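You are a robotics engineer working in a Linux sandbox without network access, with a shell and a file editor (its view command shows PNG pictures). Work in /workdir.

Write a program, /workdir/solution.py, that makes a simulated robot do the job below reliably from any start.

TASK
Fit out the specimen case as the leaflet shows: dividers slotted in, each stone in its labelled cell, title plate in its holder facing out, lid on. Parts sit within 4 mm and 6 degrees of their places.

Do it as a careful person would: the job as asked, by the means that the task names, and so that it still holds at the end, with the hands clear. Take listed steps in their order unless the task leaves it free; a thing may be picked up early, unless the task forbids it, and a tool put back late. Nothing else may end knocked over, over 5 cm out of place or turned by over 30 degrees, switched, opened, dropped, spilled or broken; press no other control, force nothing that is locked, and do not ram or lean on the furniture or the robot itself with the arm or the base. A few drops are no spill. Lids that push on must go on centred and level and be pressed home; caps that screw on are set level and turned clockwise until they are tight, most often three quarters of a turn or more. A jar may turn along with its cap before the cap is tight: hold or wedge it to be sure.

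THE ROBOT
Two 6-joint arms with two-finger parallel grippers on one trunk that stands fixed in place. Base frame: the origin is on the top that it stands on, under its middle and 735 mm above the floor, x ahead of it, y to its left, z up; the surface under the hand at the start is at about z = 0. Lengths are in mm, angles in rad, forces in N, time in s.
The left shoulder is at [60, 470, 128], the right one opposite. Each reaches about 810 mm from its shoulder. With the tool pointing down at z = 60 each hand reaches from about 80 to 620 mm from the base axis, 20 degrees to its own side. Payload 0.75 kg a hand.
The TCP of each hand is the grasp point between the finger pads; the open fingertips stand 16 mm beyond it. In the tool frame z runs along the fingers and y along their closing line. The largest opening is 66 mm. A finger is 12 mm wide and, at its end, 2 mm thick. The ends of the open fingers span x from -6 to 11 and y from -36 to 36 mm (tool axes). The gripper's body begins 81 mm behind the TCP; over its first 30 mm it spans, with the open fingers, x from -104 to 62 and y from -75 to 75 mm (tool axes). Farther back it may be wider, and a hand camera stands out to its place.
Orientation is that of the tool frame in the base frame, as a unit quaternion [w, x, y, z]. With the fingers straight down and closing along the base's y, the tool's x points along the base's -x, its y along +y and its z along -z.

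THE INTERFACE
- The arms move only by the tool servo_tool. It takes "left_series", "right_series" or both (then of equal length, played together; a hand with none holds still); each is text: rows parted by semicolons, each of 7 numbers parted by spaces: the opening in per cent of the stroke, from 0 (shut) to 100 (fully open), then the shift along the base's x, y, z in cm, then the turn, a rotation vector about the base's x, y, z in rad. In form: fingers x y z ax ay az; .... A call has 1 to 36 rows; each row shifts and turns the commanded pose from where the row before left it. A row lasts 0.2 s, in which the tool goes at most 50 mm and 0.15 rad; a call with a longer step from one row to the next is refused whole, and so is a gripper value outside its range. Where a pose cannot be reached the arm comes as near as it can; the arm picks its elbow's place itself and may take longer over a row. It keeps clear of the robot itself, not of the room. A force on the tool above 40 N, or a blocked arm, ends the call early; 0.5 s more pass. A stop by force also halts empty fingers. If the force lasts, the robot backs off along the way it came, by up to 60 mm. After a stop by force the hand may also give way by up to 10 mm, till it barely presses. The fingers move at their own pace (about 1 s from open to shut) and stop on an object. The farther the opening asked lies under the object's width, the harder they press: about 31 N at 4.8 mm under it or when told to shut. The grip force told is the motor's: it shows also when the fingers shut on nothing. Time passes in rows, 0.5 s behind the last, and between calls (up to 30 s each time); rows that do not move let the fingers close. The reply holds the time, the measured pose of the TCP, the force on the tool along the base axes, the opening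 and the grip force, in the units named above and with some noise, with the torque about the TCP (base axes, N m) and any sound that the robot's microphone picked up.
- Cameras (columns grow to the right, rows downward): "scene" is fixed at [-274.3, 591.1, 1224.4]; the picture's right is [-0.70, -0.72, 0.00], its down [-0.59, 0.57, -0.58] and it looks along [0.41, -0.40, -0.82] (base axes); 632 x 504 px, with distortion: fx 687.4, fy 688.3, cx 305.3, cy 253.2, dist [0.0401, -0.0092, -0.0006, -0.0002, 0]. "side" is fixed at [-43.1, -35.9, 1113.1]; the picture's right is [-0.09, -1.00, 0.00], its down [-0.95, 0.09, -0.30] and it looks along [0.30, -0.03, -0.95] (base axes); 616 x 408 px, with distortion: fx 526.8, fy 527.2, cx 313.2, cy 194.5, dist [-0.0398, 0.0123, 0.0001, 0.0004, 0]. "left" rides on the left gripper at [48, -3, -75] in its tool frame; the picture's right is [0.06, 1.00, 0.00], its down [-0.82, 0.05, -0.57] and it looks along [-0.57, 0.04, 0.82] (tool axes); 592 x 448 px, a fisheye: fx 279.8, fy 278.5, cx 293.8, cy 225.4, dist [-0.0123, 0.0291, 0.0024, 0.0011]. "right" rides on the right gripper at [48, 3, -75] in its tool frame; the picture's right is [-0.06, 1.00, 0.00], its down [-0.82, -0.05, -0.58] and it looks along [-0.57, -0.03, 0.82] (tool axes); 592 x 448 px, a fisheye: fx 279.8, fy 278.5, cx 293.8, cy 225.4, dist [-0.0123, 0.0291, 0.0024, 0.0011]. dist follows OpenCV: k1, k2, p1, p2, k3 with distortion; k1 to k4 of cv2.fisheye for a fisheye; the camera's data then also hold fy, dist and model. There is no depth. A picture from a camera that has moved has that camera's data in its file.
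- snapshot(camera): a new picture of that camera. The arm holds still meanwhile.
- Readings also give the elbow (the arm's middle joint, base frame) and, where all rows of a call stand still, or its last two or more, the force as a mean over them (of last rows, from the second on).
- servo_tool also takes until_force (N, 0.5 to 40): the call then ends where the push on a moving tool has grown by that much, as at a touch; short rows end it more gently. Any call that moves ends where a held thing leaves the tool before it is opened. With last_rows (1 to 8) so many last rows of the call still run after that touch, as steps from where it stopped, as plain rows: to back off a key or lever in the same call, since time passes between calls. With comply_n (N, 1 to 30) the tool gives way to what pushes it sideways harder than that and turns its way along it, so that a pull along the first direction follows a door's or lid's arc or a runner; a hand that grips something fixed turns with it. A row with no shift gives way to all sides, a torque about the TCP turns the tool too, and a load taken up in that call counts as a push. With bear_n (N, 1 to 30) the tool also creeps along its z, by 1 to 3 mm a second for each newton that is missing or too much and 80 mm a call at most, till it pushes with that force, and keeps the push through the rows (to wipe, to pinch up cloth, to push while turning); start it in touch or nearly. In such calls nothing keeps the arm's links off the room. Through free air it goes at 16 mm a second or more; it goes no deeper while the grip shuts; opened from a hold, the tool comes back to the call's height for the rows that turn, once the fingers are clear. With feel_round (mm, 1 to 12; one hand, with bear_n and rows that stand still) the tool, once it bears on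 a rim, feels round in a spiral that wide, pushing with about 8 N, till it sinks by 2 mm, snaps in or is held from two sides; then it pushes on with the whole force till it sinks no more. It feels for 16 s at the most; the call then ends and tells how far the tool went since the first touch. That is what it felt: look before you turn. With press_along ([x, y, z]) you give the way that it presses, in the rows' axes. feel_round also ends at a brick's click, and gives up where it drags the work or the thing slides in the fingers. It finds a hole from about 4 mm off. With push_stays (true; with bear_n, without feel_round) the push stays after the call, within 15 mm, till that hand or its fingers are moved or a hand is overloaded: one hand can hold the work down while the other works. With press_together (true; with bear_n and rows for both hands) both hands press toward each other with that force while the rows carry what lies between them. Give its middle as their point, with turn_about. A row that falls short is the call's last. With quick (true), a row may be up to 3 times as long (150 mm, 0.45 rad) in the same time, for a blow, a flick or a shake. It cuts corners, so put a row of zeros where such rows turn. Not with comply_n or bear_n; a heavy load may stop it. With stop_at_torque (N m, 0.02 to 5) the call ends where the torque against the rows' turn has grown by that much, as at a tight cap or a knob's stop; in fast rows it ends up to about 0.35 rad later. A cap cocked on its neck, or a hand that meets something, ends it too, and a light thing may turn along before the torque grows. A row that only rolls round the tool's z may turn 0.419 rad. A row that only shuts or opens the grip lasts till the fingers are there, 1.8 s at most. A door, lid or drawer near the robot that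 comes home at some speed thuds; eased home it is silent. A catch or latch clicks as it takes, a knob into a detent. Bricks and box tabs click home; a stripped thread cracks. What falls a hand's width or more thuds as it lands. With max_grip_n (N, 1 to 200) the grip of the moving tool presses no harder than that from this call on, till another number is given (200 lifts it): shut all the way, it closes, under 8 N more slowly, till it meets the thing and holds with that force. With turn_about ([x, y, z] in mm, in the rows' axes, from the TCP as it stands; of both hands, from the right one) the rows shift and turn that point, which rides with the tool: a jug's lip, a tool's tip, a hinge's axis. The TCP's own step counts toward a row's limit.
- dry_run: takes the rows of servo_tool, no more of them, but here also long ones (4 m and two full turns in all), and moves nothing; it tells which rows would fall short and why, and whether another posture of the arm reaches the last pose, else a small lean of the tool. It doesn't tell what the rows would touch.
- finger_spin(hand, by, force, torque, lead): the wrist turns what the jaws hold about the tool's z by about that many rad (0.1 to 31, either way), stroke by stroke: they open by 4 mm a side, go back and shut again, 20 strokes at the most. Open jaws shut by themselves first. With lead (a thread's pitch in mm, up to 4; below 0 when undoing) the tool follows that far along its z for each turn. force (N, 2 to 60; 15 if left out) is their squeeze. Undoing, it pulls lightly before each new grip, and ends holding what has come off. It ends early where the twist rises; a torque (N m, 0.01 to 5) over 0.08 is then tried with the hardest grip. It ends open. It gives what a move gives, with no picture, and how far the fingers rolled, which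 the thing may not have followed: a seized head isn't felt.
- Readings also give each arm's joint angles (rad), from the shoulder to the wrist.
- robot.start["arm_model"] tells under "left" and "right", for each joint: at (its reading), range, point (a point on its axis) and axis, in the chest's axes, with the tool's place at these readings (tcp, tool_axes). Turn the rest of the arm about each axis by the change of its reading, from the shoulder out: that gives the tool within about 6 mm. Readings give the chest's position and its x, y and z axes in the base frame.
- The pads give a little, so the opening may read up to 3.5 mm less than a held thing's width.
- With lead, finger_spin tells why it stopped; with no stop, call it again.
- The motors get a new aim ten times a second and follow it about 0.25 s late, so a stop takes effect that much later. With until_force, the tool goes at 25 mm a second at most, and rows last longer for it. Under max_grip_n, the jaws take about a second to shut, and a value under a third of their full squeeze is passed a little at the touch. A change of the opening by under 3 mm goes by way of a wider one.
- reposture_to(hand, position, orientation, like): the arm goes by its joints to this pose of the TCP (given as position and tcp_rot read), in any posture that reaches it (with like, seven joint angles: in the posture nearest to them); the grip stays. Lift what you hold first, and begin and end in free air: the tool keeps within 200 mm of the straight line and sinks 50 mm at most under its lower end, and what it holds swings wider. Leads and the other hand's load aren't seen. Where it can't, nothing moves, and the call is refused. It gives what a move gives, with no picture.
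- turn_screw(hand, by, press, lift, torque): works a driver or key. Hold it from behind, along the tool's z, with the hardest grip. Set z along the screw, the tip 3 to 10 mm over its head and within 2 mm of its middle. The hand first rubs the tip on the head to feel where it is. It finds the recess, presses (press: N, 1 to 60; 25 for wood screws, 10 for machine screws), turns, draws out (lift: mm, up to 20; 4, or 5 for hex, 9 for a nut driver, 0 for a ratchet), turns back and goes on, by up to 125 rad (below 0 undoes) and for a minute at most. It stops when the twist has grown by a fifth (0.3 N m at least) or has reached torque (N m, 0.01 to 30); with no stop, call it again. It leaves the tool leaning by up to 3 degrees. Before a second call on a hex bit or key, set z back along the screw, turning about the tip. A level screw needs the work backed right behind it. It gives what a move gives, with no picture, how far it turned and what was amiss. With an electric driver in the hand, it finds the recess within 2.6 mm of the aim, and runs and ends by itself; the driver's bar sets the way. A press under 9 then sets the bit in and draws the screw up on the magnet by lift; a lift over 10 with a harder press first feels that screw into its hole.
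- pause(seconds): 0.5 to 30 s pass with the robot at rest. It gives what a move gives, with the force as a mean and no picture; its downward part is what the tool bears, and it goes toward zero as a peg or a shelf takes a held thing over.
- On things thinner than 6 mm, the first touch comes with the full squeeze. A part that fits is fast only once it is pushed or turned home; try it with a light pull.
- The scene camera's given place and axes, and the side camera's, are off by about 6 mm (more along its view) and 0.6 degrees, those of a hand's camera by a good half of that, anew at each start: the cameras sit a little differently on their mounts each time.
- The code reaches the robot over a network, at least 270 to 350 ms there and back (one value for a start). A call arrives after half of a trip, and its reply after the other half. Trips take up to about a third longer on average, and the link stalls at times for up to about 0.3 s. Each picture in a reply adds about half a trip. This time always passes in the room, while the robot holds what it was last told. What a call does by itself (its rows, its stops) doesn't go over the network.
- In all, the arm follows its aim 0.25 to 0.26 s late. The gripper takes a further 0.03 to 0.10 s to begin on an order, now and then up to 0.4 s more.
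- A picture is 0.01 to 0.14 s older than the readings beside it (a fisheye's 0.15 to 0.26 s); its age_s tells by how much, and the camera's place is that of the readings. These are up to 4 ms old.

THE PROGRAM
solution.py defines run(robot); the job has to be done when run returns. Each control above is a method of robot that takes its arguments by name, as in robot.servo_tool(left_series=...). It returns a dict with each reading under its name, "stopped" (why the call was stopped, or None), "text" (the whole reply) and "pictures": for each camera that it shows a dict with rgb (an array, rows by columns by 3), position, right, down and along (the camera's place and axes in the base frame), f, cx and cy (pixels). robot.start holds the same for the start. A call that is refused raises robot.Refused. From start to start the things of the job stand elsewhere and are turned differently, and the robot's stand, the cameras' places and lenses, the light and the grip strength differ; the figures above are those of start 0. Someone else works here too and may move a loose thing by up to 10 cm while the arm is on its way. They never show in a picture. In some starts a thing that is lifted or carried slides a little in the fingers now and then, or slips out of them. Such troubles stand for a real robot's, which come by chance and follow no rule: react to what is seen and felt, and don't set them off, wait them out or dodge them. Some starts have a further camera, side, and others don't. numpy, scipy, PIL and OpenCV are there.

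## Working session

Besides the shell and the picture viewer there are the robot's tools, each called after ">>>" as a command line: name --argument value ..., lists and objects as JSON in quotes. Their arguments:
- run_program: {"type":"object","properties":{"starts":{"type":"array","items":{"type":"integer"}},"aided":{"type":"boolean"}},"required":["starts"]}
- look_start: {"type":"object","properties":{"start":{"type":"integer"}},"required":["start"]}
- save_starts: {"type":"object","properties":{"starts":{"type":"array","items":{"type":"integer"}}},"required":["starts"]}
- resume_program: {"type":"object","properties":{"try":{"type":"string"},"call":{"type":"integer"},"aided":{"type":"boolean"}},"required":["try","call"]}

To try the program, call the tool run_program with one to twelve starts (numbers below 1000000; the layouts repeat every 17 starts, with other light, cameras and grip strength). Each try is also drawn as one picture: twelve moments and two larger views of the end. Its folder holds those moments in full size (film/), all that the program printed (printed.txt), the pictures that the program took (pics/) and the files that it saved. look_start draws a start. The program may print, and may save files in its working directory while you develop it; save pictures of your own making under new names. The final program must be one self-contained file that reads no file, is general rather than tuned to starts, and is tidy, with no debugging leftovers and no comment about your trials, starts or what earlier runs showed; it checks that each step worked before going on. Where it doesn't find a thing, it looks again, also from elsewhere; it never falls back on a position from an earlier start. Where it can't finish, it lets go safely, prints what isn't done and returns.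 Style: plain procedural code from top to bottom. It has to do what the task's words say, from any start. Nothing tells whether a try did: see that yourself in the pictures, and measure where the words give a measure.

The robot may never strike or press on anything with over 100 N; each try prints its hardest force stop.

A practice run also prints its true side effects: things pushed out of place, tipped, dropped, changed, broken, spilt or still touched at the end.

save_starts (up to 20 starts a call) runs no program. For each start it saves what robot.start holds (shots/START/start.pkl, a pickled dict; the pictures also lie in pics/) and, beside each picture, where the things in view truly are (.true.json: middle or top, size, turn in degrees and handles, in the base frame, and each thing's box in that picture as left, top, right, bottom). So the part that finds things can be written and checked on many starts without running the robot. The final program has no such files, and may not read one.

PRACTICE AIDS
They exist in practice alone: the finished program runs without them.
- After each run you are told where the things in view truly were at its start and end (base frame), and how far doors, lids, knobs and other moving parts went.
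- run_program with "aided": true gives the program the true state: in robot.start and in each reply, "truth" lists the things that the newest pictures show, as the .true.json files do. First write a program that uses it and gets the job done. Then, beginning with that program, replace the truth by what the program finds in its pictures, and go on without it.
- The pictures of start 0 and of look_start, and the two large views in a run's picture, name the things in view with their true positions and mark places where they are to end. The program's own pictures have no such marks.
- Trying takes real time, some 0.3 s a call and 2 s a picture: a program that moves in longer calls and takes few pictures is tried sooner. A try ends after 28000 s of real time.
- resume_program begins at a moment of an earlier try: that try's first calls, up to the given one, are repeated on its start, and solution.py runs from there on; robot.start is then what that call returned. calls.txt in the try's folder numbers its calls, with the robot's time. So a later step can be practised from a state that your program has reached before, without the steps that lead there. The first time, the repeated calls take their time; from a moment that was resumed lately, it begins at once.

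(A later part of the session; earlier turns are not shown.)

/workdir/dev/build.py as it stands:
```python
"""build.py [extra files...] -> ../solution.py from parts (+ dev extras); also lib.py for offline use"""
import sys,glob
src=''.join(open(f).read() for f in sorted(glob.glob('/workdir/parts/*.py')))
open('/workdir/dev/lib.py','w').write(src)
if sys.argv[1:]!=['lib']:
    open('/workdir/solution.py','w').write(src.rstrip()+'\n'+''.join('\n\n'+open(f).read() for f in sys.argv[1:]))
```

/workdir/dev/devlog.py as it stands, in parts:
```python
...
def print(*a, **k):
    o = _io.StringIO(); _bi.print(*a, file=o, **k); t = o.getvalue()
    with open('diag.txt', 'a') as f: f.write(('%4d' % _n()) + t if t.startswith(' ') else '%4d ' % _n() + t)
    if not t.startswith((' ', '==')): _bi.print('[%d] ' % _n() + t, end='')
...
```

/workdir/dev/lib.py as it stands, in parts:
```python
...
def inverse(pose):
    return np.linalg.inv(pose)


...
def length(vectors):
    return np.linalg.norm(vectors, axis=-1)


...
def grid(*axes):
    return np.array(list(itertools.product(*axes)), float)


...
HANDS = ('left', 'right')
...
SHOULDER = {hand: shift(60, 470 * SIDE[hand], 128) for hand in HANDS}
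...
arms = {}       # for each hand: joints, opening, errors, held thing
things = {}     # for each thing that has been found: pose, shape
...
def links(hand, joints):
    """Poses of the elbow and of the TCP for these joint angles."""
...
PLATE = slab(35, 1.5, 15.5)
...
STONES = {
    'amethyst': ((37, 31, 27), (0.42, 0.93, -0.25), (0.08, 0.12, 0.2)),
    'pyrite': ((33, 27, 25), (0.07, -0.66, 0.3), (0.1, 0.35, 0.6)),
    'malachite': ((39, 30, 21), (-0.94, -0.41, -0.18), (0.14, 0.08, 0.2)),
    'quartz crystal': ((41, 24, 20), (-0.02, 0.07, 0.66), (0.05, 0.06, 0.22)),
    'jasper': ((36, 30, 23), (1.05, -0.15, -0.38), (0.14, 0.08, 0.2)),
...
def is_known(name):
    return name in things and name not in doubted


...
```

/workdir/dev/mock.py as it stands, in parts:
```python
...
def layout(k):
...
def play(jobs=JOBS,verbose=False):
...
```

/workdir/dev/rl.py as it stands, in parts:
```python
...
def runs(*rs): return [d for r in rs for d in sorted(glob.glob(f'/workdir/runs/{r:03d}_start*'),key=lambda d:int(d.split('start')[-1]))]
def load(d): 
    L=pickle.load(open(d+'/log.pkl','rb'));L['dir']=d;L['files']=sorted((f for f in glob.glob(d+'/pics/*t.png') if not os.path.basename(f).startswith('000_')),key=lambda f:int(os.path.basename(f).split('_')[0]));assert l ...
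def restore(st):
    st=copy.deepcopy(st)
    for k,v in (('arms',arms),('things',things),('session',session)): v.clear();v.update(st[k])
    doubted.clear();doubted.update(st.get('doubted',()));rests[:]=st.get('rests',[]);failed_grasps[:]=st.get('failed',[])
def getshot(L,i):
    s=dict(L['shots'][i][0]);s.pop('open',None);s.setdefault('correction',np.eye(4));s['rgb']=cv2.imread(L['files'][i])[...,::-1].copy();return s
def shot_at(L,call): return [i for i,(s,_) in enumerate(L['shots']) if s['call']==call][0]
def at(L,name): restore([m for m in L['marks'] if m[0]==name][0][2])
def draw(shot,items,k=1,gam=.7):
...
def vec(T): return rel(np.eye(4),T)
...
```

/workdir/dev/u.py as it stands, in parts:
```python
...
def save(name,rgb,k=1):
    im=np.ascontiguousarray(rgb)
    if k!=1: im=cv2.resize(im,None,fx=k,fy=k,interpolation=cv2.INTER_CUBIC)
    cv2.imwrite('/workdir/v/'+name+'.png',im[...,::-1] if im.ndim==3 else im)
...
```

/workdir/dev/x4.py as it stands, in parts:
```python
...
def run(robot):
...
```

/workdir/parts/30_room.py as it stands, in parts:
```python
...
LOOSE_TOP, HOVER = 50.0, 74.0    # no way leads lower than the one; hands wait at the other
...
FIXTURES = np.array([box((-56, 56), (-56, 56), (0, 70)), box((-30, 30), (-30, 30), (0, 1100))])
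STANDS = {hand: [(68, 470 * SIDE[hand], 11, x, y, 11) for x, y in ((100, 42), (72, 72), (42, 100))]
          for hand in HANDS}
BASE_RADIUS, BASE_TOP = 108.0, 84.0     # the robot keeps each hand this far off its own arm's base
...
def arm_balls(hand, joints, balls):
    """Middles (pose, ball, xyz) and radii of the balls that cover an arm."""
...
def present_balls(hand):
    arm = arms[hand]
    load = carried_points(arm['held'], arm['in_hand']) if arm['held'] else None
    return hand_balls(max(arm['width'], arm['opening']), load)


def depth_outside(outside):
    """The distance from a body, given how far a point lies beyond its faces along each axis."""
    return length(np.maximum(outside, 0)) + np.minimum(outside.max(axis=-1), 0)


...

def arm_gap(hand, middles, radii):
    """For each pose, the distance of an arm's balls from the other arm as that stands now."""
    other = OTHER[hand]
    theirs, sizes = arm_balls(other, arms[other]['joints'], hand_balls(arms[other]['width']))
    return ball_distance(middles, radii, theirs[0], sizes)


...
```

```bash
cd /workdir; python - <<'EOF'
p='parts/30_room.py';s=open(p).read()
a=s.index('def depth_outside');b=s.index('def arm_gap')
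s=s[:a]+'''def distance_from(beyond):
    """The distance from a body, given how far points lie beyond its faces along each axis."""
    return np.sqrt((np.maximum(beyond, 0) ** 2).sum(axis=0)) + np.minimum(beyond.max(axis=0), 0)


def base_gap(hand, joints, balls):
    """For each row of joint angles, how near the hand comes to its own arm's base."""
    tool = links(hand, np.atleast_2d(joints))[1]
    x, y, z = (tool[:, :3, :3] @ balls[:, :3].T + tool[:, :3, 3:]).transpose(1, 0, 2)
    aside = np.sqrt((x - SHOULDER[hand][0, 3]) ** 2 + (y - SHOULDER[hand][1, 3]) ** 2)
    return (distance_from(np.array([aside - BASE_RADIUS, z - BASE_TOP])) - balls[:, 3]).min(axis=1)


def clearance(hand, joints, balls=None, ignore=(), floor=LOOSE_TOP, other_arm=True):
    """For each row of joint angles, how near the arm comes to anything (60 mm at most)."""
    balls = present_balls(hand) if balls is None else balls
    middles, radii = arm_balls(hand, joints, balls)
    room = np.minimum((middles[..., 2] - radii).min(axis=1) - floor, base_gap(hand, joints, balls))
    room = np.minimum(room, arm_gap(hand, middles, radii) if other_arm else 60).clip(max=60)
    points = np.float32(middles.reshape(-1, 3).T.copy())
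    obstacles = [(np.eye(4), FIXTURES), (np.eye(4), STANDS[hand]), *rests]
    obstacles += [(thing['pose'], thing['shape']['boxes']) for name, thing in things.items()
                  if name not in (*ignore, *doubted, arms[hand]['held'])]
    for pose, boxes in obstacles:
        back, boxes = np.float32(inverse(pose)), np.float32(boxes).T
        local = back[:3, :3] @ points + back[:3, 3:]
        low, high = (boxes[:3] - boxes[3:]).min(axis=1), (boxes[:3] + boxes[3:]).max(axis=1)
        beyond = np.maximum(low[:, None] - local, local - high[:, None]).max(axis=0)
        near = np.flatnonzero(beyond.reshape(len(room), -1) - radii < room[:, None])
        away = distance_from(np.abs(local[:, None, near] - boxes[:3, :, None]) - boxes[3:, :, None])
        np.minimum.at(room, near // len(radii), away.min(axis=0) - radii[near % len(radii)])
    return room


'''+s[b:]
open(p,'w').write(s)
EOF
cd dev; python build.py lib; export OMP_NUM_THREADS=1; python - <<'EOF'
import cProfile,pstats,sys
sys.argv=['x']
from mock import *
layout(14)
cProfile.run('play()','/tmp/prof')
pstats.Stats('/tmp/prof').sort_stats('cumtime').print_stats(16)
EOF
cat /tmp/m1.txt | grep -v -e Runtime -e NOTE | tail -6;  tail -6 /tmp/m2.txt
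```

```text
   {'calls': 243, 'rows': 2839, 'pics': 82} 28
Wed Dec 23 18:17:09 2026    /tmp/prof

         8675638 function calls (8674716 primitive calls) in 28.332 seconds

   Ordered by: cumulative time
   List reduced from 395 to 16 due to restriction <16>

   ncalls  tottime  percall  cumtime  percall filename:lineno(function)
        1    0.000    0.000   28.332   28.332 {built-in method builtins.exec}
        1    0.000    0.000   28.332   28.332 <string>:1(<module>)
        1    0.001    0.001   28.332   28.332 /workdir/dev/mock.py:36(play)
       19    0.000    0.000   28.331    1.491 /workdir/dev/lib.py:1935(put_in_place)
       24    0.000    0.000   28.297    1.179 /workdir/dev/lib.py:1925(advance)
       23    0.001    0.000   22.207    0.966 /workdir/dev/lib.py:1691(pick_up)
     2183    6.113    0.003   22.101    0.010 /workdir/dev/lib.py:336(clearance)
       39    0.010    0.000   20.274    0.520 /workdir/dev/lib.py:1550(choose_grasp)
      357    0.100    0.000   18.670    0.052 /workdir/dev/lib.py:1478(awkwardness)
      164    0.016    0.000   16.290    0.099 /workdir/dev/lib.py:1495(release_costs)
   445258   11.194    0.000   11.194    0.000 {method 'reduce' of 'numpy.ufunc' objects}
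    67920    0.947    0.000    9.937    0.000 /workdir/dev/lib.py:323(distance_from)
   204408    0.090    0.000    6.996    0.000 {method 'max' of 'numpy.ndarray' objects}
       19    0.001    0.000    5.299    0.279 /workdir/dev/lib.py:1909(deliver)
       90    0.014    0.000    4.017    0.045 /workdir/dev/lib.py:380(free_path)


  title plate           True 14 P:29 P:27 C:48 C:86 P:18 C:33 C:31 C:84 P:12 C:80 r[22  0]
   {'calls': 198, 'rows': 2318, 'pics': 77} 73
layout 9
   {'calls': 224, 'rows': 2532, 'pics': 80} 74
layout 11
   {'calls': 241, 'rows': 2748, 'pics': 82} 92
   {'calls': 220, 'rows': 2514, 'pics': 79} 83
layout 7
   {'calls': 242, 'rows': 2783, 'pics': 82} 93
layout 8
  missing rose quartz
   {'calls': 190, 'rows': 2177, 'pics': 74} 74
```

```bash
cd /workdir; python - <<'EOF'
p='parts/30_room.py';s=open(p).read()
s=s.replace("        away = distance_from(np.abs(local[:, None, near] - boxes[:3, :, None]) - boxes[3:, :, None])\n","        local = local.take(near, axis=1)[:, None]\n        away = distance_from(np.abs(local - boxes[:3, :, None]) - boxes[3:, :, None])\n")
s=s.replace("back, boxes = np.float32(inverse(pose)), np.float32(boxes).T","back, boxes = np.float32(inverse(pose)), np.float32(boxes).T.copy()")
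open(p,'w').write(s)
EOF
cd dev; python build.py x5.py devlog.py; export OMP_NUM_THREADS=1; (timeout 560 python -W ignore mock.py 13 16 10 > /tmp/m1.txt 2>&1 &) ; timeout 560 python -W ignore mock.py 15 > /tmp/m2.txt 2>&1; sleep 45; cat /tmp/m1.txt /tmp/m2.txt; cat > k5.py <<'EOF'
from mock import *
for k in range(17):
    layout(k);print(k,int(things['amethyst']['pose'][0, 3] + abs(things['jasper']['pose'][1, 3])) % 6,[(n[:4],int(r)) for n in STONES if is_known(n) and (r:=min(length(things[n]['pose'][:2, 3] - SHOULDER[h][:2, 3]) for h in HANDS))<165],vec(things['case']['pose']).round()[[0,1,5]],vec(things['title plate']['pose']).round()[[0,1,5]])
EOF
python k5.py
```

```text
layout 13
   {'calls': 254, 'rows': 2897, 'pics': 83} 16
layout 16
   {'calls': 219, 'rows': 2515, 'pics': 80} 15
layout 10
   {'calls': 232, 'rows': 2666, 'pics': 81} 14
layout 15
  first long divider    True 12 D:81 C:136 C:211 D:43 C:172 D:58 C:168 D:46 C:191 l[ 0 30]
  second long divider   True 12 D:58 C:89 C:183 D:44 C:151 D:69 C:145 D:60 C:169 l[-30  10]
  first short divider   True 12 D:43 C:112 C:164 D:28 C:163 D:48 C:165 D:35 C:202 r[ 0 20]
  second short divider  True 11 D:62 C:144 C:148 D:29 C:144 D:53 C:136 D:40 C:170 r[0 0]
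  third short divider   True 11 D:62 C:114 C:117 D:29 C:103 D:53 C:108 D:40 C:129 r[0 0]
  amethyst              True 10 C:72 C:69 r[ 0 24]
  pyrite                True 10 C:95 C:101 r[ 0 12]
  malachite             True 9 C:106 C:108 r[0 0]
  quartz crystal        True 9 C:90 C:95 r[0 0]
  jasper                True 10 C:103 C:106 r[ 0 24]
  ammonite              True 9 C:115 C:117 r[0 0]
  sodalite              True 9 C:111 C:113 r[0 0]
  sulphur               True 9 C:83 C:84 r[0 0]
  obsidian              True 10 C:99 C:98 r[ 0 12]
  rose quartz           True 10 C:125 C:128 r[0 0]
  sea urchin            True 9 C:117 C:117 r[0 0]
  carnelian             True 10 C:67 C:68 r[ 0 12]
  title plate           True 13 P:29 P:29 C:63 C:99 P:19 C:53 C:40 C:97 P:17 C:79 r[0 0]
  lid                   True 10 L:66 C:28 L:29 C:38 l[ 1 24]
   {'calls': 195, 'rows': 2147, 'pics': 77} 11
0 4 [('rose', 137)] [403.  -2.  -0.] [248. -82. -90.]
1 5 [] [398.  51.   0.] [244. -30. -90.]
2 4 [('rose', 146)] [403.  49.  -0.] [248. -31. -90.]
3 2 [('pyri', 152)] [398. -34.  86.] [ 246. -131.  -90.]
4 5 [] [400.  49.  -0.] [245. -30. -91.]
5 2 [('mala', 161)] [402.  50.  -0.] [248. -30. -90.]
6 3 [('rose', 157)] [348.  93.  85.] [191. -32. -90.]
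7 5 [('carn', 151)] [398.  51.   0.] [243. -29. -90.]
8 5 [] [395. -48.   0.] [ 240. -128.  -90.]
9 5 [('ammo', 152)] [402.  47.  -0.] [246. -33. -90.]
10 4 [] [399.  47.  -0.] [244. -33. -90.]
11 5 [('obsi', 141)] [401.  50.  -0.] [245. -29. -90.]
12 1 [('amet', 129), ('pyri', 128)] [406.  49.  -0.] [250. -30. -90.]
13 4 [('jasp', 157)] [401.  48.  -0.] [245. -31. -90.]
14 5 [] [403.  47.  -1.] [247. -31. -91.]
15 0 [] [398. -50.  -0.] [ 243. -130.  -90.]
16 4 [('pyri', 144), ('sulp', 152)] [402.  48.  -1.] [246. -31. -91.]
```

>>> run_program --starts '[29,17,28,33,20,23,32,25,26]'

```text
start 29: the program ran to its end; ended at 572 s after 194 calls; force stops 1, the hardest at 45 N; side effects: sc plate is still touched; picture: runs/015_start29/film.png
truly, at the start (base frame, mm): specimen case middle [397.0, 50.0, 35.0], turned -90.0 degrees; short divider middle [520.0, -250.0, 22.0], turned -90.0 degrees; short divider middle [480.0, -250.0, 22.0], turned -90.0 degrees; short divider middle [440.0, -250.0, 22.0], turned -90.0 degrees; long divider middle [250.0, 345.0, 22.0], turned -90.0 degrees; long divider middle [305.0, 345.0, 22.0], turned -90.0 degrees; amethyst cluster middle [181.0, -442.0, 14.0], turned -93.0 degrees; pyrite cube middle [140.0, -372.0, 13.0], turned -6.0 degrees; malachite pebble middle [583.0, -319.0, 11.0], turned -85.0 degrees; quartz crystal middle [167.0, 100.0, 10.0], turned 50.0 degrees; jasper pebble middle [204.0, -361.0, 16.0], turned 21.0 degrees; fossil ammonite middle [171.0, -201.0, 8.0], turned -56.0 degrees; sodalite stone middle [378.0, -210.0, 22.0], turned -168.0 degrees; sulphur lump middle [263.0, -353.0, 22.0], turned 58.0 degrees; obsidian stone middle [359.0, -408.0, 11.0], turned -85.0 degrees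; rose quartz middle [95.0, -175.0, 13.0], turned -122.0 degrees
truly, at the end (base frame, mm): specimen case middle [397.0, 50.0, 35.0], turned -90.0 degrees; short divider middle [520.0, -250.0, 22.0], turned -90.0 degrees; short divider middle [480.0, -250.0, 22.0], turned -90.0 degrees; short divider middle [440.0, -250.0, 22.0], turned -90.0 degrees; long divider middle [250.0, 345.0, 22.0], turned -90.0 degrees; long divider middle [305.0, 345.0, 22.0], turned -90.0 degrees; amethyst cluster middle [459.0, 142.0, 33.0], turned 50.0 degrees; pyrite cube middle [460.0, 81.0, 32.0], turned 164.0 degrees; malachite pebble middle [583.0, -319.0, 11.0], turned -85.0 degrees; quartz crystal middle [167.0, 100.0, 10.0], turned 50.0 degrees; jasper pebble middle [204.0, -361.0, 16.0], turned 21.0 degrees; fossil ammonite middle [171.0, -201.0, 8.0], turned -56.0 degrees; sodalite stone middle [378.0, -210.0, 22.0], turned -168.0 degrees; sulphur lump middle [263.0, -353.0, 22.0], turned 58.0 degrees; obsidian stone middle [359.0, -408.0, 11.0], turned -85.0 degrees; rose quartz middle [95.0, -175.0, 13.0], turned -122.0 degrees
[87] near base ['amethyst', 'pyrite'] k 1
[147] title plate: the title plate is the wrong way round in the hand
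[161] title plate: trial
[167] title plate: the title plate is the wrong way round in the hand
[172] title plate: the title plate is the wrong way round in the hand
[176] title plate: the title plate is the wrong way round in the hand
[181] title plate: the title plate is the wrong way round in the hand
[186] title plate: the title plate is the wrong way round in the hand
[192] title plate: the title plate is the wrong way round in the hand

start 17: the program ran to its end; ended at 443 s after 147 calls; force stops 0; side effects: sc plate is still touched; picture: runs/015_start17/film.png
truly, at the start (base frame, mm): specimen case middle [397.0, 0.0, 35.0], turned -90.0 degrees; short divider middle [520.0, -300.0, 22.0], turned -90.0 degrees; short divider middle [480.0, -300.0, 22.0], turned -90.0 degrees; short divider middle [440.0, -300.0, 22.0], turned -90.0 degrees; long divider middle [250.0, 295.0, 22.0], turned -90.0 degrees; long divider middle [305.0, 295.0, 22.0], turned -90.0 degrees; amethyst cluster middle [227.0, -268.0, 23.0], turned -27.0 degrees; pyrite cube middle [429.0, -516.0, 13.0], turned -108.0 degrees; malachite pebble middle [393.0, -181.0, 20.0], turned 89.0 degrees; quartz crystal middle [171.0, -3.0, 10.0], turned -169.0 degrees; jasper pebble middle [296.0, -396.0, 21.0], turned -148.0 degrees; fossil ammonite middle [242.0, -517.0, 8.0], turned -178.0 degrees; sodalite stone middle [378.0, -260.0, 22.0], turned -168.0 degrees; sulphur lump middle [235.0, 1.0, 22.0], turned -3.0 degrees; obsidian stone middle [130.0, -205.0, 11.0], turned -28.0 degrees; rose quartz middle [115.0, -343.0, 13.0], turned 49.0 degrees
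truly, at the end (base frame, mm): specimen case middle [397.0, 0.0, 35.0], turned -90.0 degrees; short divider middle [520.0, -300.0, 22.0], turned -90.0 degrees; short divider middle [480.0, -300.0, 22.0], turned -90.0 degrees; short divider middle [440.0, -300.0, 22.0], turned -90.0 degrees; long divider middle [250.0, 295.0, 22.0], turned -90.0 degrees; long divider middle [305.0, 295.0, 22.0], turned -90.0 degrees; amethyst cluster middle [227.0, -268.0, 23.0], turned -27.0 degrees; pyrite cube middle [429.0, -516.0, 13.0], turned -108.0 degrees; malachite pebble middle [393.0, -181.0, 20.0], turned 89.0 degrees; quartz crystal middle [171.0, -3.0, 10.0], turned -169.0 degrees; jasper pebble middle [296.0, -396.0, 21.0], turned -148.0 degrees; fossil ammonite middle [242.0, -517.0, 8.0], turned -178.0 degrees; sodalite stone middle [378.0, -260.0, 22.0], turned -168.0 degrees; sulphur lump middle [235.0, 1.0, 22.0], turned -3.0 degrees; obsidian stone middle [130.0, -205.0, 11.0], turned -28.0 degrees; rose quartz middle [336.0, 31.0, 32.0], turned -47.0 degrees
[88] near base ['rose quartz'] k 2
[114] title plate: the title plate is the wrong way round in the hand
[118] title plate: the title plate is the wrong way round in the hand
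[123] title plate: the title plate is the wrong way round in the hand
[127] title plate: the title plate is the wrong way round in the hand
[132] title plate: the title plate is the wrong way round in the hand
[136] title plate: the title plate is the wrong way round in the hand
[141] title plate: the title plate is the wrong way round in the hand
[145] title plate: the title plate is the wrong way round in the hand

start 28: the program ran to its end; ended at 464 s after 179 calls; force stops 0; side effects: none; picture: runs/015_start28/film.png
truly, at the start (base frame, mm): specimen case middle [397.0, 50.0, 35.0], turned -90.0 degrees; short divider middle [520.0, -250.0, 22.0], turned -90.0 degrees; short divider middle [480.0, -250.0, 22.0], turned -90.0 degrees; short divider middle [440.0, -250.0, 22.0], turned -90.0 degrees; long divider middle [250.0, 345.0, 22.0], turned -90.0 degrees; long divider middle [305.0, 345.0, 22.0], turned -90.0 degrees; amethyst cluster middle [64.0, -229.0, 14.0], turned -177.0 degrees; pyrite cube middle [143.0, -13.0, 13.0], turned 34.0 degrees; malachite pebble middle [244.0, 74.0, 20.0], turned -149.0 degrees; quartz crystal middle [626.0, -202.0, 10.0], turned 90.0 degrees; jasper pebble middle [618.0, -276.0, 12.0], turned 142.0 degrees; fossil ammonite middle [383.0, -150.0, 17.0], turned -160.0 degrees; sodalite stone middle [378.0, -210.0, 22.0], turned -168.0 degrees; sulphur lump middle [112.0, -99.0, 13.0], turned -12.0 degrees; obsidian stone middle [148.0, -359.0, 11.0], turned -15.0 degrees; rose quartz middle [306.0, -437.0, 13.0], turned -110.0 degrees
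truly, at the end (base frame, mm): specimen case middle [396.0, 50.0, 35.0], turned -90.0 degrees; short divider middle [520.0, -250.0, 22.0], turned -90.0 degrees; short divider middle [495.0, -250.0, 16.0], turned -90.0 degrees; short divider middle [440.0, -250.0, 22.0], turned -90.0 degrees; long divider middle [250.0, 344.0, 22.0], turned -90.0 degrees; long divider middle [408.0, 78.0, 44.0], turned -115.0 degrees; amethyst cluster middle [64.0, -229.0, 14.0], turned -177.0 degrees; pyrite cube middle [143.0, -13.0, 13.0], turned 34.0 degrees; malachite pebble middle [244.0, 74.0, 20.0], turned -149.0 degrees; quartz crystal middle [626.0, -202.0, 10.0], turned 90.0 degrees; jasper pebble middle [618.0, -276.0, 12.0], turned 142.0 degrees; fossil ammonite middle [383.0, -150.0, 17.0], turned -160.0 degrees; sodalite stone middle [378.0, -210.0, 22.0], turned -168.0 degrees; sulphur lump middle [112.0, -99.0, 13.0], turned -12.0 degrees; obsidian stone middle [337.0, 144.0, 30.0], turned -134.0 degrees; rose quartz middle [306.0, -437.0, 13.0], turned -110.0 degrees
[84] near base ['obsidian'] k 3

start 33: the program ran to its end; ended at 478 s after 153 calls; force stops 1, the hardest at 59 N; side effects: sc plate is still touched; picture: runs/015_start33/film.png
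truly, at the start (base frame, mm): specimen case middle [397.0, 50.0, 35.0], turned -90.0 degrees; short divider middle [520.0, -250.0, 22.0], turned -90.0 degrees; short divider middle [480.0, -250.0, 22.0], turned -90.0 degrees; short divider middle [440.0, -250.0, 22.0], turned -90.0 degrees; long divider middle [250.0, 345.0, 22.0], turned -90.0 degrees; long divider middle [305.0, 345.0, 22.0], turned -90.0 degrees; amethyst cluster middle [243.0, -308.0, 23.0], turned 163.0 degrees; pyrite cube middle [146.0, -355.0, 13.0], turned -160.0 degrees; malachite pebble middle [160.0, -260.0, 11.0], turned -145.0 degrees; quartz crystal middle [109.0, -33.0, 10.0], turned -121.0 degrees; jasper pebble middle [314.0, -397.0, 18.0], turned -117.0 degrees; fossil ammonite middle [253.0, 54.0, 17.0], turned -114.0 degrees; sodalite stone middle [378.0, -210.0, 22.0], turned -168.0 degrees; sulphur lump middle [208.0, -425.0, 13.0], turned -178.0 degrees; obsidian stone middle [119.0, -134.0, 11.0], turned 114.0 degrees; rose quartz middle [589.0, -273.0, 13.0], turned -8.0 degrees
truly, at the end (base frame, mm): specimen case middle [397.0, 50.0, 35.0], turned -90.0 degrees; short divider middle [520.0, -250.0, 22.0], turned -90.0 degrees; short divider middle [480.0, -250.0, 22.0], turned -90.0 degrees; short divider middle [440.0, -250.0, 22.0], turned -90.0 degrees; long divider middle [250.0, 345.0, 22.0], turned -90.0 degrees; long divider middle [305.0, 345.0, 22.0], turned -90.0 degrees; amethyst cluster middle [243.0, -308.0, 23.0], turned 163.0 degrees; pyrite cube middle [460.0, 82.0, 32.0], turned 43.0 degrees; malachite pebble middle [160.0, -260.0, 11.0], turned -145.0 degrees; quartz crystal middle [109.0, -33.0, 10.0], turned -121.0 degrees; jasper pebble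 middle [314.0, -397.0, 18.0], turned -117.0 degrees; fossil ammonite middle [253.0, 54.0, 17.0], turned -114.0 degrees; sodalite stone middle [378.0, -210.0, 22.0], turned -168.0 degrees; sulphur lump middle [208.0, -425.0, 13.0], turned -178.0 degrees; obsidian stone middle [119.0, -134.0, 11.0], turned 114.0 degrees; rose quartz middle [589.0, -273.0, 13.0], turned -8.0 degrees
[89] near base ['pyrite'] k 4
[116] title plate: the title plate is the wrong way round in the hand
[120] title plate: the title plate is the wrong way round in the hand
[125] title plate: the title plate is the wrong way round in the hand
[129] title plate: the title plate is the wrong way round in the hand
[135] title plate: the title plate is the wrong way round in the hand
[140] title plate: the title plate is the wrong way round in the hand
[146] title plate: the title plate is the wrong way round in the hand
[151] title plate: the title plate is the wrong way round in the hand

start 20: the program ran to its end; ended at 465 s after 178 calls; force stops 0; side effects: none; picture: runs/015_start20/film.png
truly, at the start (base frame, mm): specimen case middle [402.0, -115.0, 35.0], turned -4.0 degrees; short divider middle [520.0, -350.0, 22.0], turned -90.0 degrees; short divider middle [480.0, -350.0, 22.0], turned -90.0 degrees; short divider middle [440.0, -350.0, 22.0], turned -90.0 degrees; long divider middle [250.0, 245.0, 22.0], turned -90.0 degrees; long divider middle [305.0, 245.0, 22.0], turned -90.0 degrees; amethyst cluster middle [179.0, -185.0, 14.0], turned -31.0 degrees; pyrite cube middle [207.0, -448.0, 17.0], turned -119.0 degrees; malachite pebble middle [150.0, -114.0, 11.0], turned -108.0 degrees; quartz crystal middle [164.0, 49.0, 10.0], turned -40.0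 degrees; jasper pebble middle [389.0, -412.0, 21.0], turned -149.0 degrees; fossil ammonite middle [214.0, -380.0, 15.0], turned -111.0 degrees; sodalite stone middle [159.0, -334.0, 13.0], turned -92.0 degrees; sulphur lump middle [579.0, -376.0, 13.0], turned -62.0 degrees; obsidian stone middle [366.0, -538.0, 11.0], turned 165.0 degrees; rose quartz middle [392.0, -266.0, 22.0], turned 72.0 degrees
truly, at the end (base frame, mm): specimen case middle [402.0, -115.0, 35.0], turned -4.0 degrees; short divider middle [520.0, -350.0, 22.0], turned -90.0 degrees; short divider middle [480.0, -349.0, 22.0], turned -90.0 degrees; short divider middle [440.0, -351.0, 22.0], turned -90.0 degrees; long divider middle [250.0, 244.0, 22.0], turned -90.0 degrees; long divider middle [305.0, 246.0, 22.0], turned -90.0 degrees; amethyst cluster middle [179.0, -185.0, 14.0], turned -31.0 degrees; pyrite cube middle [207.0, -448.0, 17.0], turned -119.0 degrees; malachite pebble middle [150.0, -114.0, 11.0], turned -108.0 degrees; quartz crystal middle [164.0, 49.0, 10.0], turned -40.0 degrees; jasper pebble middle [389.0, -412.0, 21.0], turned -149.0 degrees; fossil ammonite middle [214.0, -380.0, 15.0], turned -111.0 degrees; sodalite stone middle [159.0, -334.0, 13.0], turned -92.0 degrees; sulphur lump middle [579.0, -376.0, 13.0], turned -62.0 degrees; obsidian stone middle [366.0, -538.0, 11.0], turned 165.0 degrees; rose quartz middle [392.0, -266.0, 22.0], turned 72.0 degrees
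[94] near base [] k 3

start 23: the program ran to its end; ended at 727 s after 282 calls; force stops 0; side effects: none; picture: runs/015_start23/film.png
truly, at the start (base frame, mm): specimen case middle [353.0, 90.0, 35.0], turned -5.0 degrees; short divider middle [470.0, -250.0, 22.0], turned -90.0 degrees; short divider middle [430.0, -250.0, 22.0], turned -90.0 degrees; short divider middle [390.0, -250.0, 22.0], turned -90.0 degrees; long divider middle [200.0, 345.0, 22.0], turned -90.0 degrees; long divider middle [255.0, 345.0, 22.0], turned -90.0 degrees; amethyst cluster middle [256.0, -66.0, 23.0], turned -161.0 degrees; pyrite cube middle [324.0, -144.0, 22.0], turned 43.0 degrees; malachite pebble middle [105.0, 65.0, 11.0], turned -10.0 degrees; quartz crystal middle [265.0, -437.0, 10.0], turned 156.0 degrees; jasper pebble middle [404.0, -92.0, 21.0], turned -1.0 degrees; fossil ammonite middle [195.0, -206.0, 17.0], turned 122.0 degrees; sodalite stone middle [328.0, -210.0, 22.0], turned -168.0 degrees; sulphur lump middle [66.0, 159.0, 13.0], turned -162.0 degrees; obsidian stone middle [175.0, 43.0, 20.0], turned -22.0 degrees; rose quartz middle [127.0, -325.0, 13.0], turned 151.0 degrees
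truly, at the end (base frame, mm): specimen case middle [353.0, 90.0, 35.0], turned -5.0 degrees; short divider middle [351.0, 59.0, 46.0], turned -104.0 degrees; short divider middle [430.0, -250.0, 22.0], turned -90.0 degrees; short divider middle [390.0, -249.0, 22.0], turned -90.0 degrees; long divider middle [200.0, 344.0, 22.0], turned -90.0 degrees; long divider middle [255.0, 345.0, 22.0], turned -90.0 degrees; amethyst cluster middle [256.0, -66.0, 23.0], turned -161.0 degrees; pyrite cube middle [324.0, -144.0, 22.0], turned 43.0 degrees; malachite pebble middle [105.0, 65.0, 11.0], turned -10.0 degrees; quartz crystal middle [265.0, -437.0, 10.0], turned 156.0 degrees; jasper pebble middle [404.0, -92.0, 21.0], turned -1.0 degrees; fossil ammonite middle [195.0, -206.0, 17.0], turned 122.0 degrees; sodalite stone middle [328.0, -210.0, 22.0], turned -168.0 degrees; sulphur lump middle [66.0, 159.0, 13.0], turned -162.0 degrees; obsidian stone middle [175.0, 43.0, 20.0], turned -22.0 degrees; rose quartz middle [127.0, -325.0, 13.0], turned 151.0 degrees
[84] near base [] k 2
[96] title plate: the title plate is the wrong way round in the hand
[111] title plate: trial
[121] title plate: the case is not where it was
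[139] title plate: the case is not where it was
[156] title plate: the case is not where it was
[177] title plate: trial
[189] title plate: the case is not where it was

start 32: the program ran to its end; ended at 443 s after 168 calls; force stops 0; side effects: none; picture: runs/015_start32/film.png
truly, at the start (base frame, mm): specimen case middle [397.0, -50.0, 35.0], turned -90.0 degrees; short divider middle [520.0, -350.0, 22.0], turned -90.0 degrees; short divider middle [480.0, -350.0, 22.0], turned -90.0 degrees; short divider middle [440.0, -350.0, 22.0], turned -90.0 degrees; long divider middle [250.0, 245.0, 22.0], turned -90.0 degrees; long divider middle [305.0, 245.0, 22.0], turned -90.0 degrees; amethyst cluster middle [414.0, -545.0, 14.0], turned 73.0 degrees; pyrite cube middle [231.0, -241.0, 22.0], turned 14.0 degrees; malachite pebble middle [236.0, -38.0, 20.0], turned 0.0 degrees; quartz crystal middle [110.0, -288.0, 10.0], turned 174.0 degrees; jasper pebble middle [396.0, -457.0, 21.0], turned -34.0 degrees; fossil ammonite middle [123.0, 18.0, 8.0], turned -120.0 degrees; sodalite stone middle [378.0, -310.0, 22.0], turned -168.0 degrees; sulphur lump middle [570.0, -320.0, 13.0], turned 145.0 degrees; obsidian stone middle [299.0, -308.0, 20.0], turned 156.0 degrees; rose quartz middle [515.0, -477.0, 22.0], turned -75.0 degrees
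truly, at the end (base frame, mm): specimen case middle [397.0, -50.0, 35.0], turned -90.0 degrees; short divider middle [520.0, -350.0, 22.0], turned -90.0 degrees; short divider middle [443.0, -213.0, 59.0], turned -109.0 degrees; short divider middle [440.0, -350.0, 22.0], turned -90.0 degrees; long divider middle [250.0, 245.0, 22.0], turned -90.0 degrees; long divider middle [305.0, 245.0, 22.0], turned -90.0 degrees; amethyst cluster middle [414.0, -545.0, 14.0], turned 73.0 degrees; pyrite cube middle [230.0, -241.0, 22.0], turned 14.0 degrees; malachite pebble middle [236.0, -38.0, 20.0], turned 0.0 degrees; quartz crystal middle [110.0, -288.0, 10.0], turned 174.0 degrees; jasper pebble middle [396.0, -457.0, 21.0], turned -34.0 degrees; fossil ammonite middle [123.0, 18.0, 8.0], turned -120.0 degrees; sodalite stone middle [378.0, -310.0, 22.0], turned -168.0 degrees; sulphur lump middle [570.0, -320.0, 13.0], turned 145.0 degrees; obsidian stone middle [299.0, -308.0, 20.0], turned 156.0 degrees; rose quartz middle [515.0, -477.0, 22.0], turned -75.0 degrees
[88] near base [] k 0

start 25: the program ran to its end; ended at 293 s after 103 calls; force stops 0; side effects: sc plate is still touched; picture: runs/015_start25/film.png
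truly, at the start (base frame, mm): specimen case middle [397.0, -50.0, 35.0], turned -90.0 degrees; short divider middle [520.0, -350.0, 22.0], turned -90.0 degrees; short divider middle [480.0, -350.0, 22.0], turned -90.0 degrees; short divider middle [440.0, -350.0, 22.0], turned -90.0 degrees; long divider middle [250.0, 245.0, 22.0], turned -90.0 degrees; long divider middle [305.0, 245.0, 22.0], turned -90.0 degrees; amethyst cluster middle [137.0, -112.0, 14.0], turned -102.0 degrees; pyrite cube middle [446.0, -228.0, 22.0], turned -86.0 degrees; malachite pebble middle [100.0, -282.0, 11.0], turned -83.0 degrees; quartz crystal middle [207.0, -271.0, 10.0], turned -95.0 degrees; jasper pebble middle [231.0, -547.0, 12.0], turned -37.0 degrees; fossil ammonite middle [161.0, -187.0, 8.0], turned -60.0 degrees; sodalite stone middle [378.0, -310.0, 22.0], turned -168.0 degrees; sulphur lump middle [248.0, -11.0, 22.0], turned -172.0 degrees; obsidian stone middle [399.0, -378.0, 20.0], turned 32.0 degrees; rose quartz middle [676.0, -310.0, 13.0], turned 4.0 degrees
truly, at the end (base frame, mm): specimen case middle [397.0, -50.0, 35.0], turned -90.0 degrees; short divider middle [520.0, -350.0, 22.0], turned -90.0 degrees; short divider middle [480.0, -350.0, 22.0], turned -90.0 degrees; short divider middle [440.0, -350.0, 22.0], turned -90.0 degrees; long divider middle [250.0, 245.0, 22.0], turned -90.0 degrees; long divider middle [305.0, 245.0, 22.0], turned -90.0 degrees; amethyst cluster middle [137.0, -112.0, 14.0], turned -102.0 degrees; pyrite cube middle [446.0, -228.0, 22.0], turned -86.0 degrees; malachite pebble middle [100.0, -282.0, 11.0], turned -83.0 degrees; quartz crystal middle [207.0, -271.0, 10.0], turned -95.0 degrees; jasper pebble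 middle [231.0, -547.0, 12.0], turned -37.0 degrees; fossil ammonite middle [161.0, -187.0, 8.0], turned -60.0 degrees; sodalite stone middle [378.0, -310.0, 22.0], turned -168.0 degrees; sulphur lump middle [248.0, -11.0, 22.0], turned -172.0 degrees; obsidian stone middle [399.0, -378.0, 20.0], turned 32.0 degrees; rose quartz middle [676.0, -310.0, 13.0], turned 4.0 degrees
[90] near base [] k 5
[101] title plate: the title plate is the wrong way round in the hand
[101] title plate: the title plate cannot be passed on
[101] title plate: the title plate cannot be passed on
[101] title plate: the title plate cannot be passed on
[101] title plate: the title plate cannot be passed on
[101] title plate: the title plate cannot be passed on
[101] title plate: the title plate cannot be passed on
[101] title plate: the title plate cannot be passed on

start 26: the program ran to its end; ended at 435 s after 140 calls; force stops 0; side effects: sc plate is still touched; picture: runs/015_start26/film.png
truly, at the start (base frame, mm): specimen case middle [397.0, 50.0, 35.0], turned -90.0 degrees; short divider middle [520.0, -250.0, 22.0], turned -90.0 degrees; short divider middle [480.0, -250.0, 22.0], turned -90.0 degrees; short divider middle [440.0, -250.0, 22.0], turned -90.0 degrees; long divider middle [250.0, 345.0, 22.0], turned -90.0 degrees; long divider middle [305.0, 345.0, 22.0], turned -90.0 degrees; amethyst cluster middle [206.0, -29.0, 18.0], turned -178.0 degrees; pyrite cube middle [341.0, -118.0, 22.0], turned -36.0 degrees; malachite pebble middle [211.0, -287.0, 17.0], turned -22.0 degrees; quartz crystal middle [285.0, -205.0, 19.0], turned -136.0 degrees; jasper pebble middle [393.0, -451.0, 12.0], turned 157.0 degrees; fossil ammonite middle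 [171.0, -365.0, 8.0], turned 159.0 degrees; sodalite stone middle [161.0, 23.0, 13.0], turned -43.0 degrees; sulphur lump middle [172.0, 131.0, 13.0], turned 34.0 degrees; obsidian stone middle [94.0, -147.0, 11.0], turned -166.0 degrees; rose quartz middle [640.0, -268.0, 13.0], turned 137.0 degrees
truly, at the end (base frame, mm): specimen case middle [397.0, 50.0, 35.0], turned -90.0 degrees; short divider middle [520.0, -250.0, 22.0], turned -90.0 degrees; short divider middle [480.0, -250.0, 22.0], turned -90.0 degrees; short divider middle [440.0, -250.0, 22.0], turned -90.0 degrees; long divider middle [250.0, 345.0, 22.0], turned -90.0 degrees; long divider middle [305.0, 345.0, 22.0], turned -90.0 degrees; amethyst cluster middle [206.0, -29.0, 18.0], turned -178.0 degrees; pyrite cube middle [341.0, -118.0, 22.0], turned -36.0 degrees; malachite pebble middle [211.0, -287.0, 17.0], turned -22.0 degrees; quartz crystal middle [285.0, -205.0, 19.0], turned -136.0 degrees; jasper pebble middle [393.0, -451.0, 12.0], turned 157.0 degrees; fossil ammonite middle [171.0, -365.0, 8.0], turned 159.0 degrees; sodalite stone middle [161.0, 23.0, 13.0], turned -43.0 degrees; sulphur lump middle [172.0, 131.0, 13.0], turned 34.0 degrees; obsidian stone middle [94.0, -147.0, 11.0], turned -166.0 degrees; rose quartz middle [640.0, -268.0, 13.0], turned 137.0 degrees
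[91] near base [] k 5
[103] title plate: the title plate is the wrong way round in the hand
[108] title plate: the title plate is the wrong way round in the hand
[113] title plate: the title plate is the wrong way round in the hand
[117] title plate: the title plate is the wrong way round in the hand
[122] title plate: the title plate is the wrong way round in the hand
[127] title plate: the title plate is the wrong way round in the hand
[132] title plate: the title plate is the wrong way round in the hand
[138] title plate: the title plate is the wrong way round in the hand
```

```bash
cd /workdir/runs; awk '$1>=128' 015_start29/diag.txt | cut -c1-170 | head -70; echo; awk '$1>=84 && $1<=200' 015_start23/diag.txt | cut -c1-150 | head -90
```

```text
 131   at [ 1.3 -1.3  6.6  0.5 -0.3 -0.6] 1.0
 134   aligned 0.94 [ 0.  -0.3  0.1 -0.1  0.  -0. ]
 134 == [134] pyrite  (cpu 38)
 137   confirm title plate 0.8 [ 0.6  0.8 -0.  -0.  -0.  -0.2]
 137   title 0.29
 137   title match 1.0 0.37
 137   options [(1.9, 'left', 23, False), (2.6, 'right', 23, False), (2.9, 'left', 12, False), (3.6, 'right', 12, False), (2.9, 'left', 12, False), (3.6, 'right', 12, Fal
 140   confirm title plate 0.78 [-0.3 -1.   0.   0.  -0.   0.2]
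 141   at grasp [ 0.1 -0.2 -0.8  0.1 -0.   0.2]
 142   grip left title plate 3.3 1.8
 145   confirm case 0.82 [-0.3 -0.2 -0.2  0.1 -0.   0. ]
 147   aligned 0.78 [ 0.7  0.4 -0.1 -0.   0.  -0.1]
 147   held by left seen by ['left', 'right'] 0.79 [-1.3  0.3  0.5 -0.1  0.7 -0.1]
 147   title 0.05
 147 title plate: the title plate is the wrong way round in the hand
 149   confirm case 0.8 [-0.3  0.1  0.1 -0.   0.1 -0.1]
 151   aligned 0.64 [ 0.5  0.9 -1.  -0.1 -0.1  0.1]
 151   held by left seen by ['left', 'right'] 0.69 [-0.  -0.1  0.8  0.1  0.5  0.1]
 151   title 0.09
 151   title match 0.28 0.16
 157   confirm case 0.85 [ 0.2  0.1 -0.2  0.1  0.   0.1]
 158   at end [-0.7  0.7  1.3 -0.3  0.  -0.1]
 159   aligned 0.82 [-0.3 -0.1  0.  -0.   0.  -0. ]
 160   aligned 0.61 [ 0.1  1.  -1.1 -0.2 -0.   0.2]
 160   held by left seen by ['left', 'right'] 0.82 [-0.1  0.7 -0.8 -0.1 -0.2  0.3]
 160   ends [0.3 1. ] [ 0.2  0.8  0.6 -0.6  0.1  0.2]
 161 title plate: trial
 165   confirm case 0.79 [ 0.1  0.1 -0.1 -0.1 -0.  -0. ]
 167   aligned 0.66 [ 0.5  1.1 -0.3 -0.1 -0.1  0.2]
 167   held by left seen by ['left', 'right'] 0.79 [-0.3 -0.3  0.2  0.4 -0.1 -0.2]
 167   title 0.08
 167 title plate: the title plate is the wrong way round in the hand
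 170   confirm case 0.79 [ 0.2 -0.1 -0.1  0.  -0.1  0.1]
 172   aligned 0.8 [ 0.5 -0.4 -0.  -0.1  0.  -0.2]
 172   held by left seen by ['left', 'right'] 0.73 [-0.6  0.1 -0.2  0.5  0.2 -0.5]
 172   title 0.05
 172 title plate: the title plate is the wrong way round in the hand
 174   confirm case 0.81 [-0.3 -0.2 -0.1  0.   0.2 -0.1]
 176   aligned 0.64 [ 0.5  1.1 -0.4 -0.2 -0.2  0.2]
 176   held by left seen by ['left', 'right'] 0.65 [ 0.2  0.1 -0.2  0.1 -0.1  0.5]
 176   title 0.09
 176 title plate: the title plate is the wrong way round in the hand
 179   confirm case 0.81 [-0.   0.3 -0.  -0.1 -0.1  0.2]
 181   aligned 0.82 [ 0.9  0.1  0.2  0.2 -0.2 -0.3]
 181   held by left seen by ['left', 'right'] 0.65 [-0.2 -0.2 -0.2 -0.2 -0.1 -0. ]
 181   title 0.06
 181 title plate: the title plate is the wrong way round in the hand
 184   confirm case 0.78 [-0.2 -0.1  0.1  0.1  0.1 -0.1]
 186   aligned 0.64 [ 0.8  0.6 -0.7 -0.1 -0.1  0. ]
 186   held by left seen by ['left', 'right'] 0.73 [-1.2 -0.1  0.8  0.1  1.7  0.2]
 186   title 0.08
 186 title plate: the title plate is the wrong way round in the hand
 190   confirm case 0.79 [ 0.5 -0.2  0.1 -0.1 -0.1  0. ]
 192   aligned 0.78 [ 0.8 -0.1 -0.4 -0.1 -0.  -0.3]
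 192   held by left seen by ['left', 'right'] 0.74 [-0.3  0.4 -0.7 -0.   0.4  0.1]
 192   title 0.04
 192 title plate: the title plate is the wrong way round in the hand
 192 == [192] title plate  (cpu 44)
 194 == [194] end  (cpu 44)

  84   amethyst 0.6 next 8.0/11.6 [253. -66.  22.]
  84   pyrite 3.4 next 3.6/5.2 [ 320. -145.   22.]
  84   malachite 2.0 next 8.0/15.3 [101.  66.  10.]
  84   quartz crystal 0.2 next 4.6/6.7 [ 268. -439.   10.]
  84   jasper 1.0 next 8.0/14.2 [400. -92.  20.]
  84   ammonite 0.8 next 8.0/8.9 [ 193. -207.   17.]
  84   sodalite 1.3 next 8.0/12.0 [ 325. -209.   22.]
  84   sulphur 0.5 next 5.2/3.6 [ 61. 157.  13.]
  84   obsidian 0.9 next 7.6/6.7 [172.  42.  17.]
  84   rose quartz 0.1 next 5.9/5.4 [ 124. -327.   12.]
  84   sea urchin -0.1 next 6.7/4.6 [  71. -182.   11.]
  84   carnelian 0.7 next 8.0/7.0 [117. -56.  10.]
  84 == [84] explored  (cpu 36)
  84 near base [] k 2
  87   confirm title plate 0.63 [ 0.5  0.   0.  -0.  -0.   0.1]
  87   title 0.12
  87   title match 1.0 0.41
  87   options [(4.8, 'left', 23, False), (2.2, 'right', 23, False), (5.8, 'left', 12, False), (3.2, 'right', 12, False), (5.8, 'left', 12, False), (3
  89   confirm title plate 0.83 [-0.7  0.  -0.  -0.  -0.   0.1]
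  90   at grasp [ 1.  -0.7  0.2 -0.1 -0.1 -0.1]
  91   grip right title plate 3.1 1.9
  94   confirm case 0.69 [-0.1  0.3  0.   0.1  0.  -0. ]
  96   aligned 0.88 [-0.3 -1.1  0.6 -0.  -0.   0.1]
  96   held by right seen by ['right', 'left'] 0.67 [-0.1  0.7  0.6  0.4 -0.2 -0.4]
  96   title 0.03
  96 title plate: the title plate is the wrong way round in the hand
  99   confirm case 0.69 [ 0.2 -0.1 -0.3  0.   0.   0.1]
 101   aligned 0.81 [ 0.  -0.4  0.5 -0.   0.1 -0.1]
 101   held by right seen by ['right', 'left'] 0.69 [-0.1  0.4 -0.8  0.1 -0.2  0.2]
 101   title 0.21
 101   title match 0.35 0.35
 107   confirm case 0.68 [ 0.4 -0.1  0.4 -0.   0.  -0.1]
 108   at end [-0.2  0.7  0.6  0.  -0.  -0.1]
 109   aligned 0.7 [-0.2  0.2 -0.2  0.1  0.1  0. ]
 110   aligned 0.81 [-0.4 -0.2  0.3 -0.1  0.   0.1]
 110   held by right seen by ['right', 'left'] 0.72 [ 0.3  0.2  0.9  0.6 -0.3  0.1]
 110   ends [1.4 1.7] [-0.2  0.4  1.6 -0.3 -0.6 -0.1]
 111 title plate: trial
 115   confirm case 0.73 [-0.5  0.2 -0.3  0.   0.1  0. ]
 117   aligned 0.76 [ 0.5 -0.4  0.4 -0.1  0.   0. ]
 117   held by right seen by ['right', 'left'] 0.71 [-0.8  0.2 -0.2 -0.4 -0.4  0.3]
 117   title 0.16
 117   title match 0.33 0.38
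 121   confirm case 0.0 [ 0.   0.   0.3 -0.1 -0.1 -0. ]
 121 title plate: the case is not where it was
 128   find case 0.79 [348.  93.  19.] 85
 131   confirm case 0.73 [-0.5  0.5  0.5  0.2  0.1  0. ]
 133   aligned 0.77 [ 0.3 -0.5 -0.4 -0.2  0.1 -0.1]
 133   held by right seen by ['right', 'left'] 0.65 [ 0.1 -0.5 -0.6  0.2  0.8 -0.4]
 133   title 0.16
 133   title match 0.21 0.28
 139   confirm case 0.0 [ 0.   0.  -0.2 -0.2 -0.1 -0. ]
 139 title plate: the case is not where it was
 146   find case 0.79 [348.  93.  19.] 85
 149   confirm case 0.71 [-0.3 -0.3 -0.4  0.   0.1  0.1]
 151   aligned 0.76 [ 0.2  0.3  0.6 -0.   0.2 -0. ]
 151   held by right seen by ['right', 'left'] 0.69 [ 0.3  0.   0.  -0.4 -0.1  0.3]
 151   title 0.16
 151   title match 0.31 0.36
 156   confirm case 0.0 [ 0.   0.   0.7 -0.  -0.1 -0. ]
 156 title plate: the case is not where it was
 163   find case 0.79 [348.  93.  19.] 85
 165   confirm case 0.71 [-0.6 -0.1 -0.2  0.   0.1  0. ]
 167   aligned 0.81 [ 0.  -0.5  0.6 -0.1 -0.  -0.1]
 167   held by right seen by ['right', 'left'] 0.72 [-0.2  0.1 -0.1  0.6  0.4 -0.5]
 167   title 0.2
 167   title match 0.34 0.3
 173   confirm case 0.69 [ 0.1  0.3  0.2  0.  -0.1  0. ]
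 174   at end [-0.2  0.9  2.3 -0.   0.1 -0.1]
 175   aligned 0.71 [ 0.1 -0.  -0.   0.1  0.1 -0.1]
 176   aligned 0.81 [ 0.3 -0.5  0.7 -0.   0.  -0.1]
 176   held by right seen by ['right', 'left'] 0.69 [ 0.4  0.5  0.5 -0.2 -0.5  0.3]
 176   ends [2.6 3.3] [ 0.2  0.4  2.9 -0.6  0.3  0. ]
 177 title plate: trial
 181   confirm case 0.68 [ 0.2  0.   0.1  0.   0.1 -0.1]
 183   aligned 0.78 [-0.3 -0.3  0.1 -0.1  0.1  0.1]
 183   held by right seen by ['right', 'left'] 0.71 [-0.1 -0.2 -0.2 -0.2  0.4 -0. ]
 183   title 0.17
 183   title match 0.36 0.4
 189   confirm case 0.0 [ 0.   0.   0.2 -0.1 -0.1 -0. ]
 189 title plate: the case is not where it was
 196   find case 0.76 [348.  93.  20.] 85
 199   confirm case 0.72 [-0.2  0.6 -0.3  0.1 -0.   0. ]
```

```bash
cd /workdir/dev; cat > k6.py <<'EOF'
from rl import *
tiles=[]
for d in runs(15):
    L=load(d);n=0
    for line in open(d+'/diag.txt'):
        c=int(line[:4]) if line[:4].strip().isdigit() else 0
        if line[4:].startswith('   title ') and 'match' not in line and n<3:
            n+=1
            i=shot_at(L,c);restore(L['shots'][i][1]);s=getshot(L,i)
            if n>1: tiles.append(cv2.putText(cv2.resize(draw(s,[(PLATE,things['title plate']['pose'],(0,255,0))]),None,fx=.66,fy=.66),d[-7:]+line[:20].rstrip(),(5,20),0,.55,(255,0,255),2))
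u.save('a',u.grid(tiles[:12],4))
EOF
python k6.py
```

```text
(no output)
```

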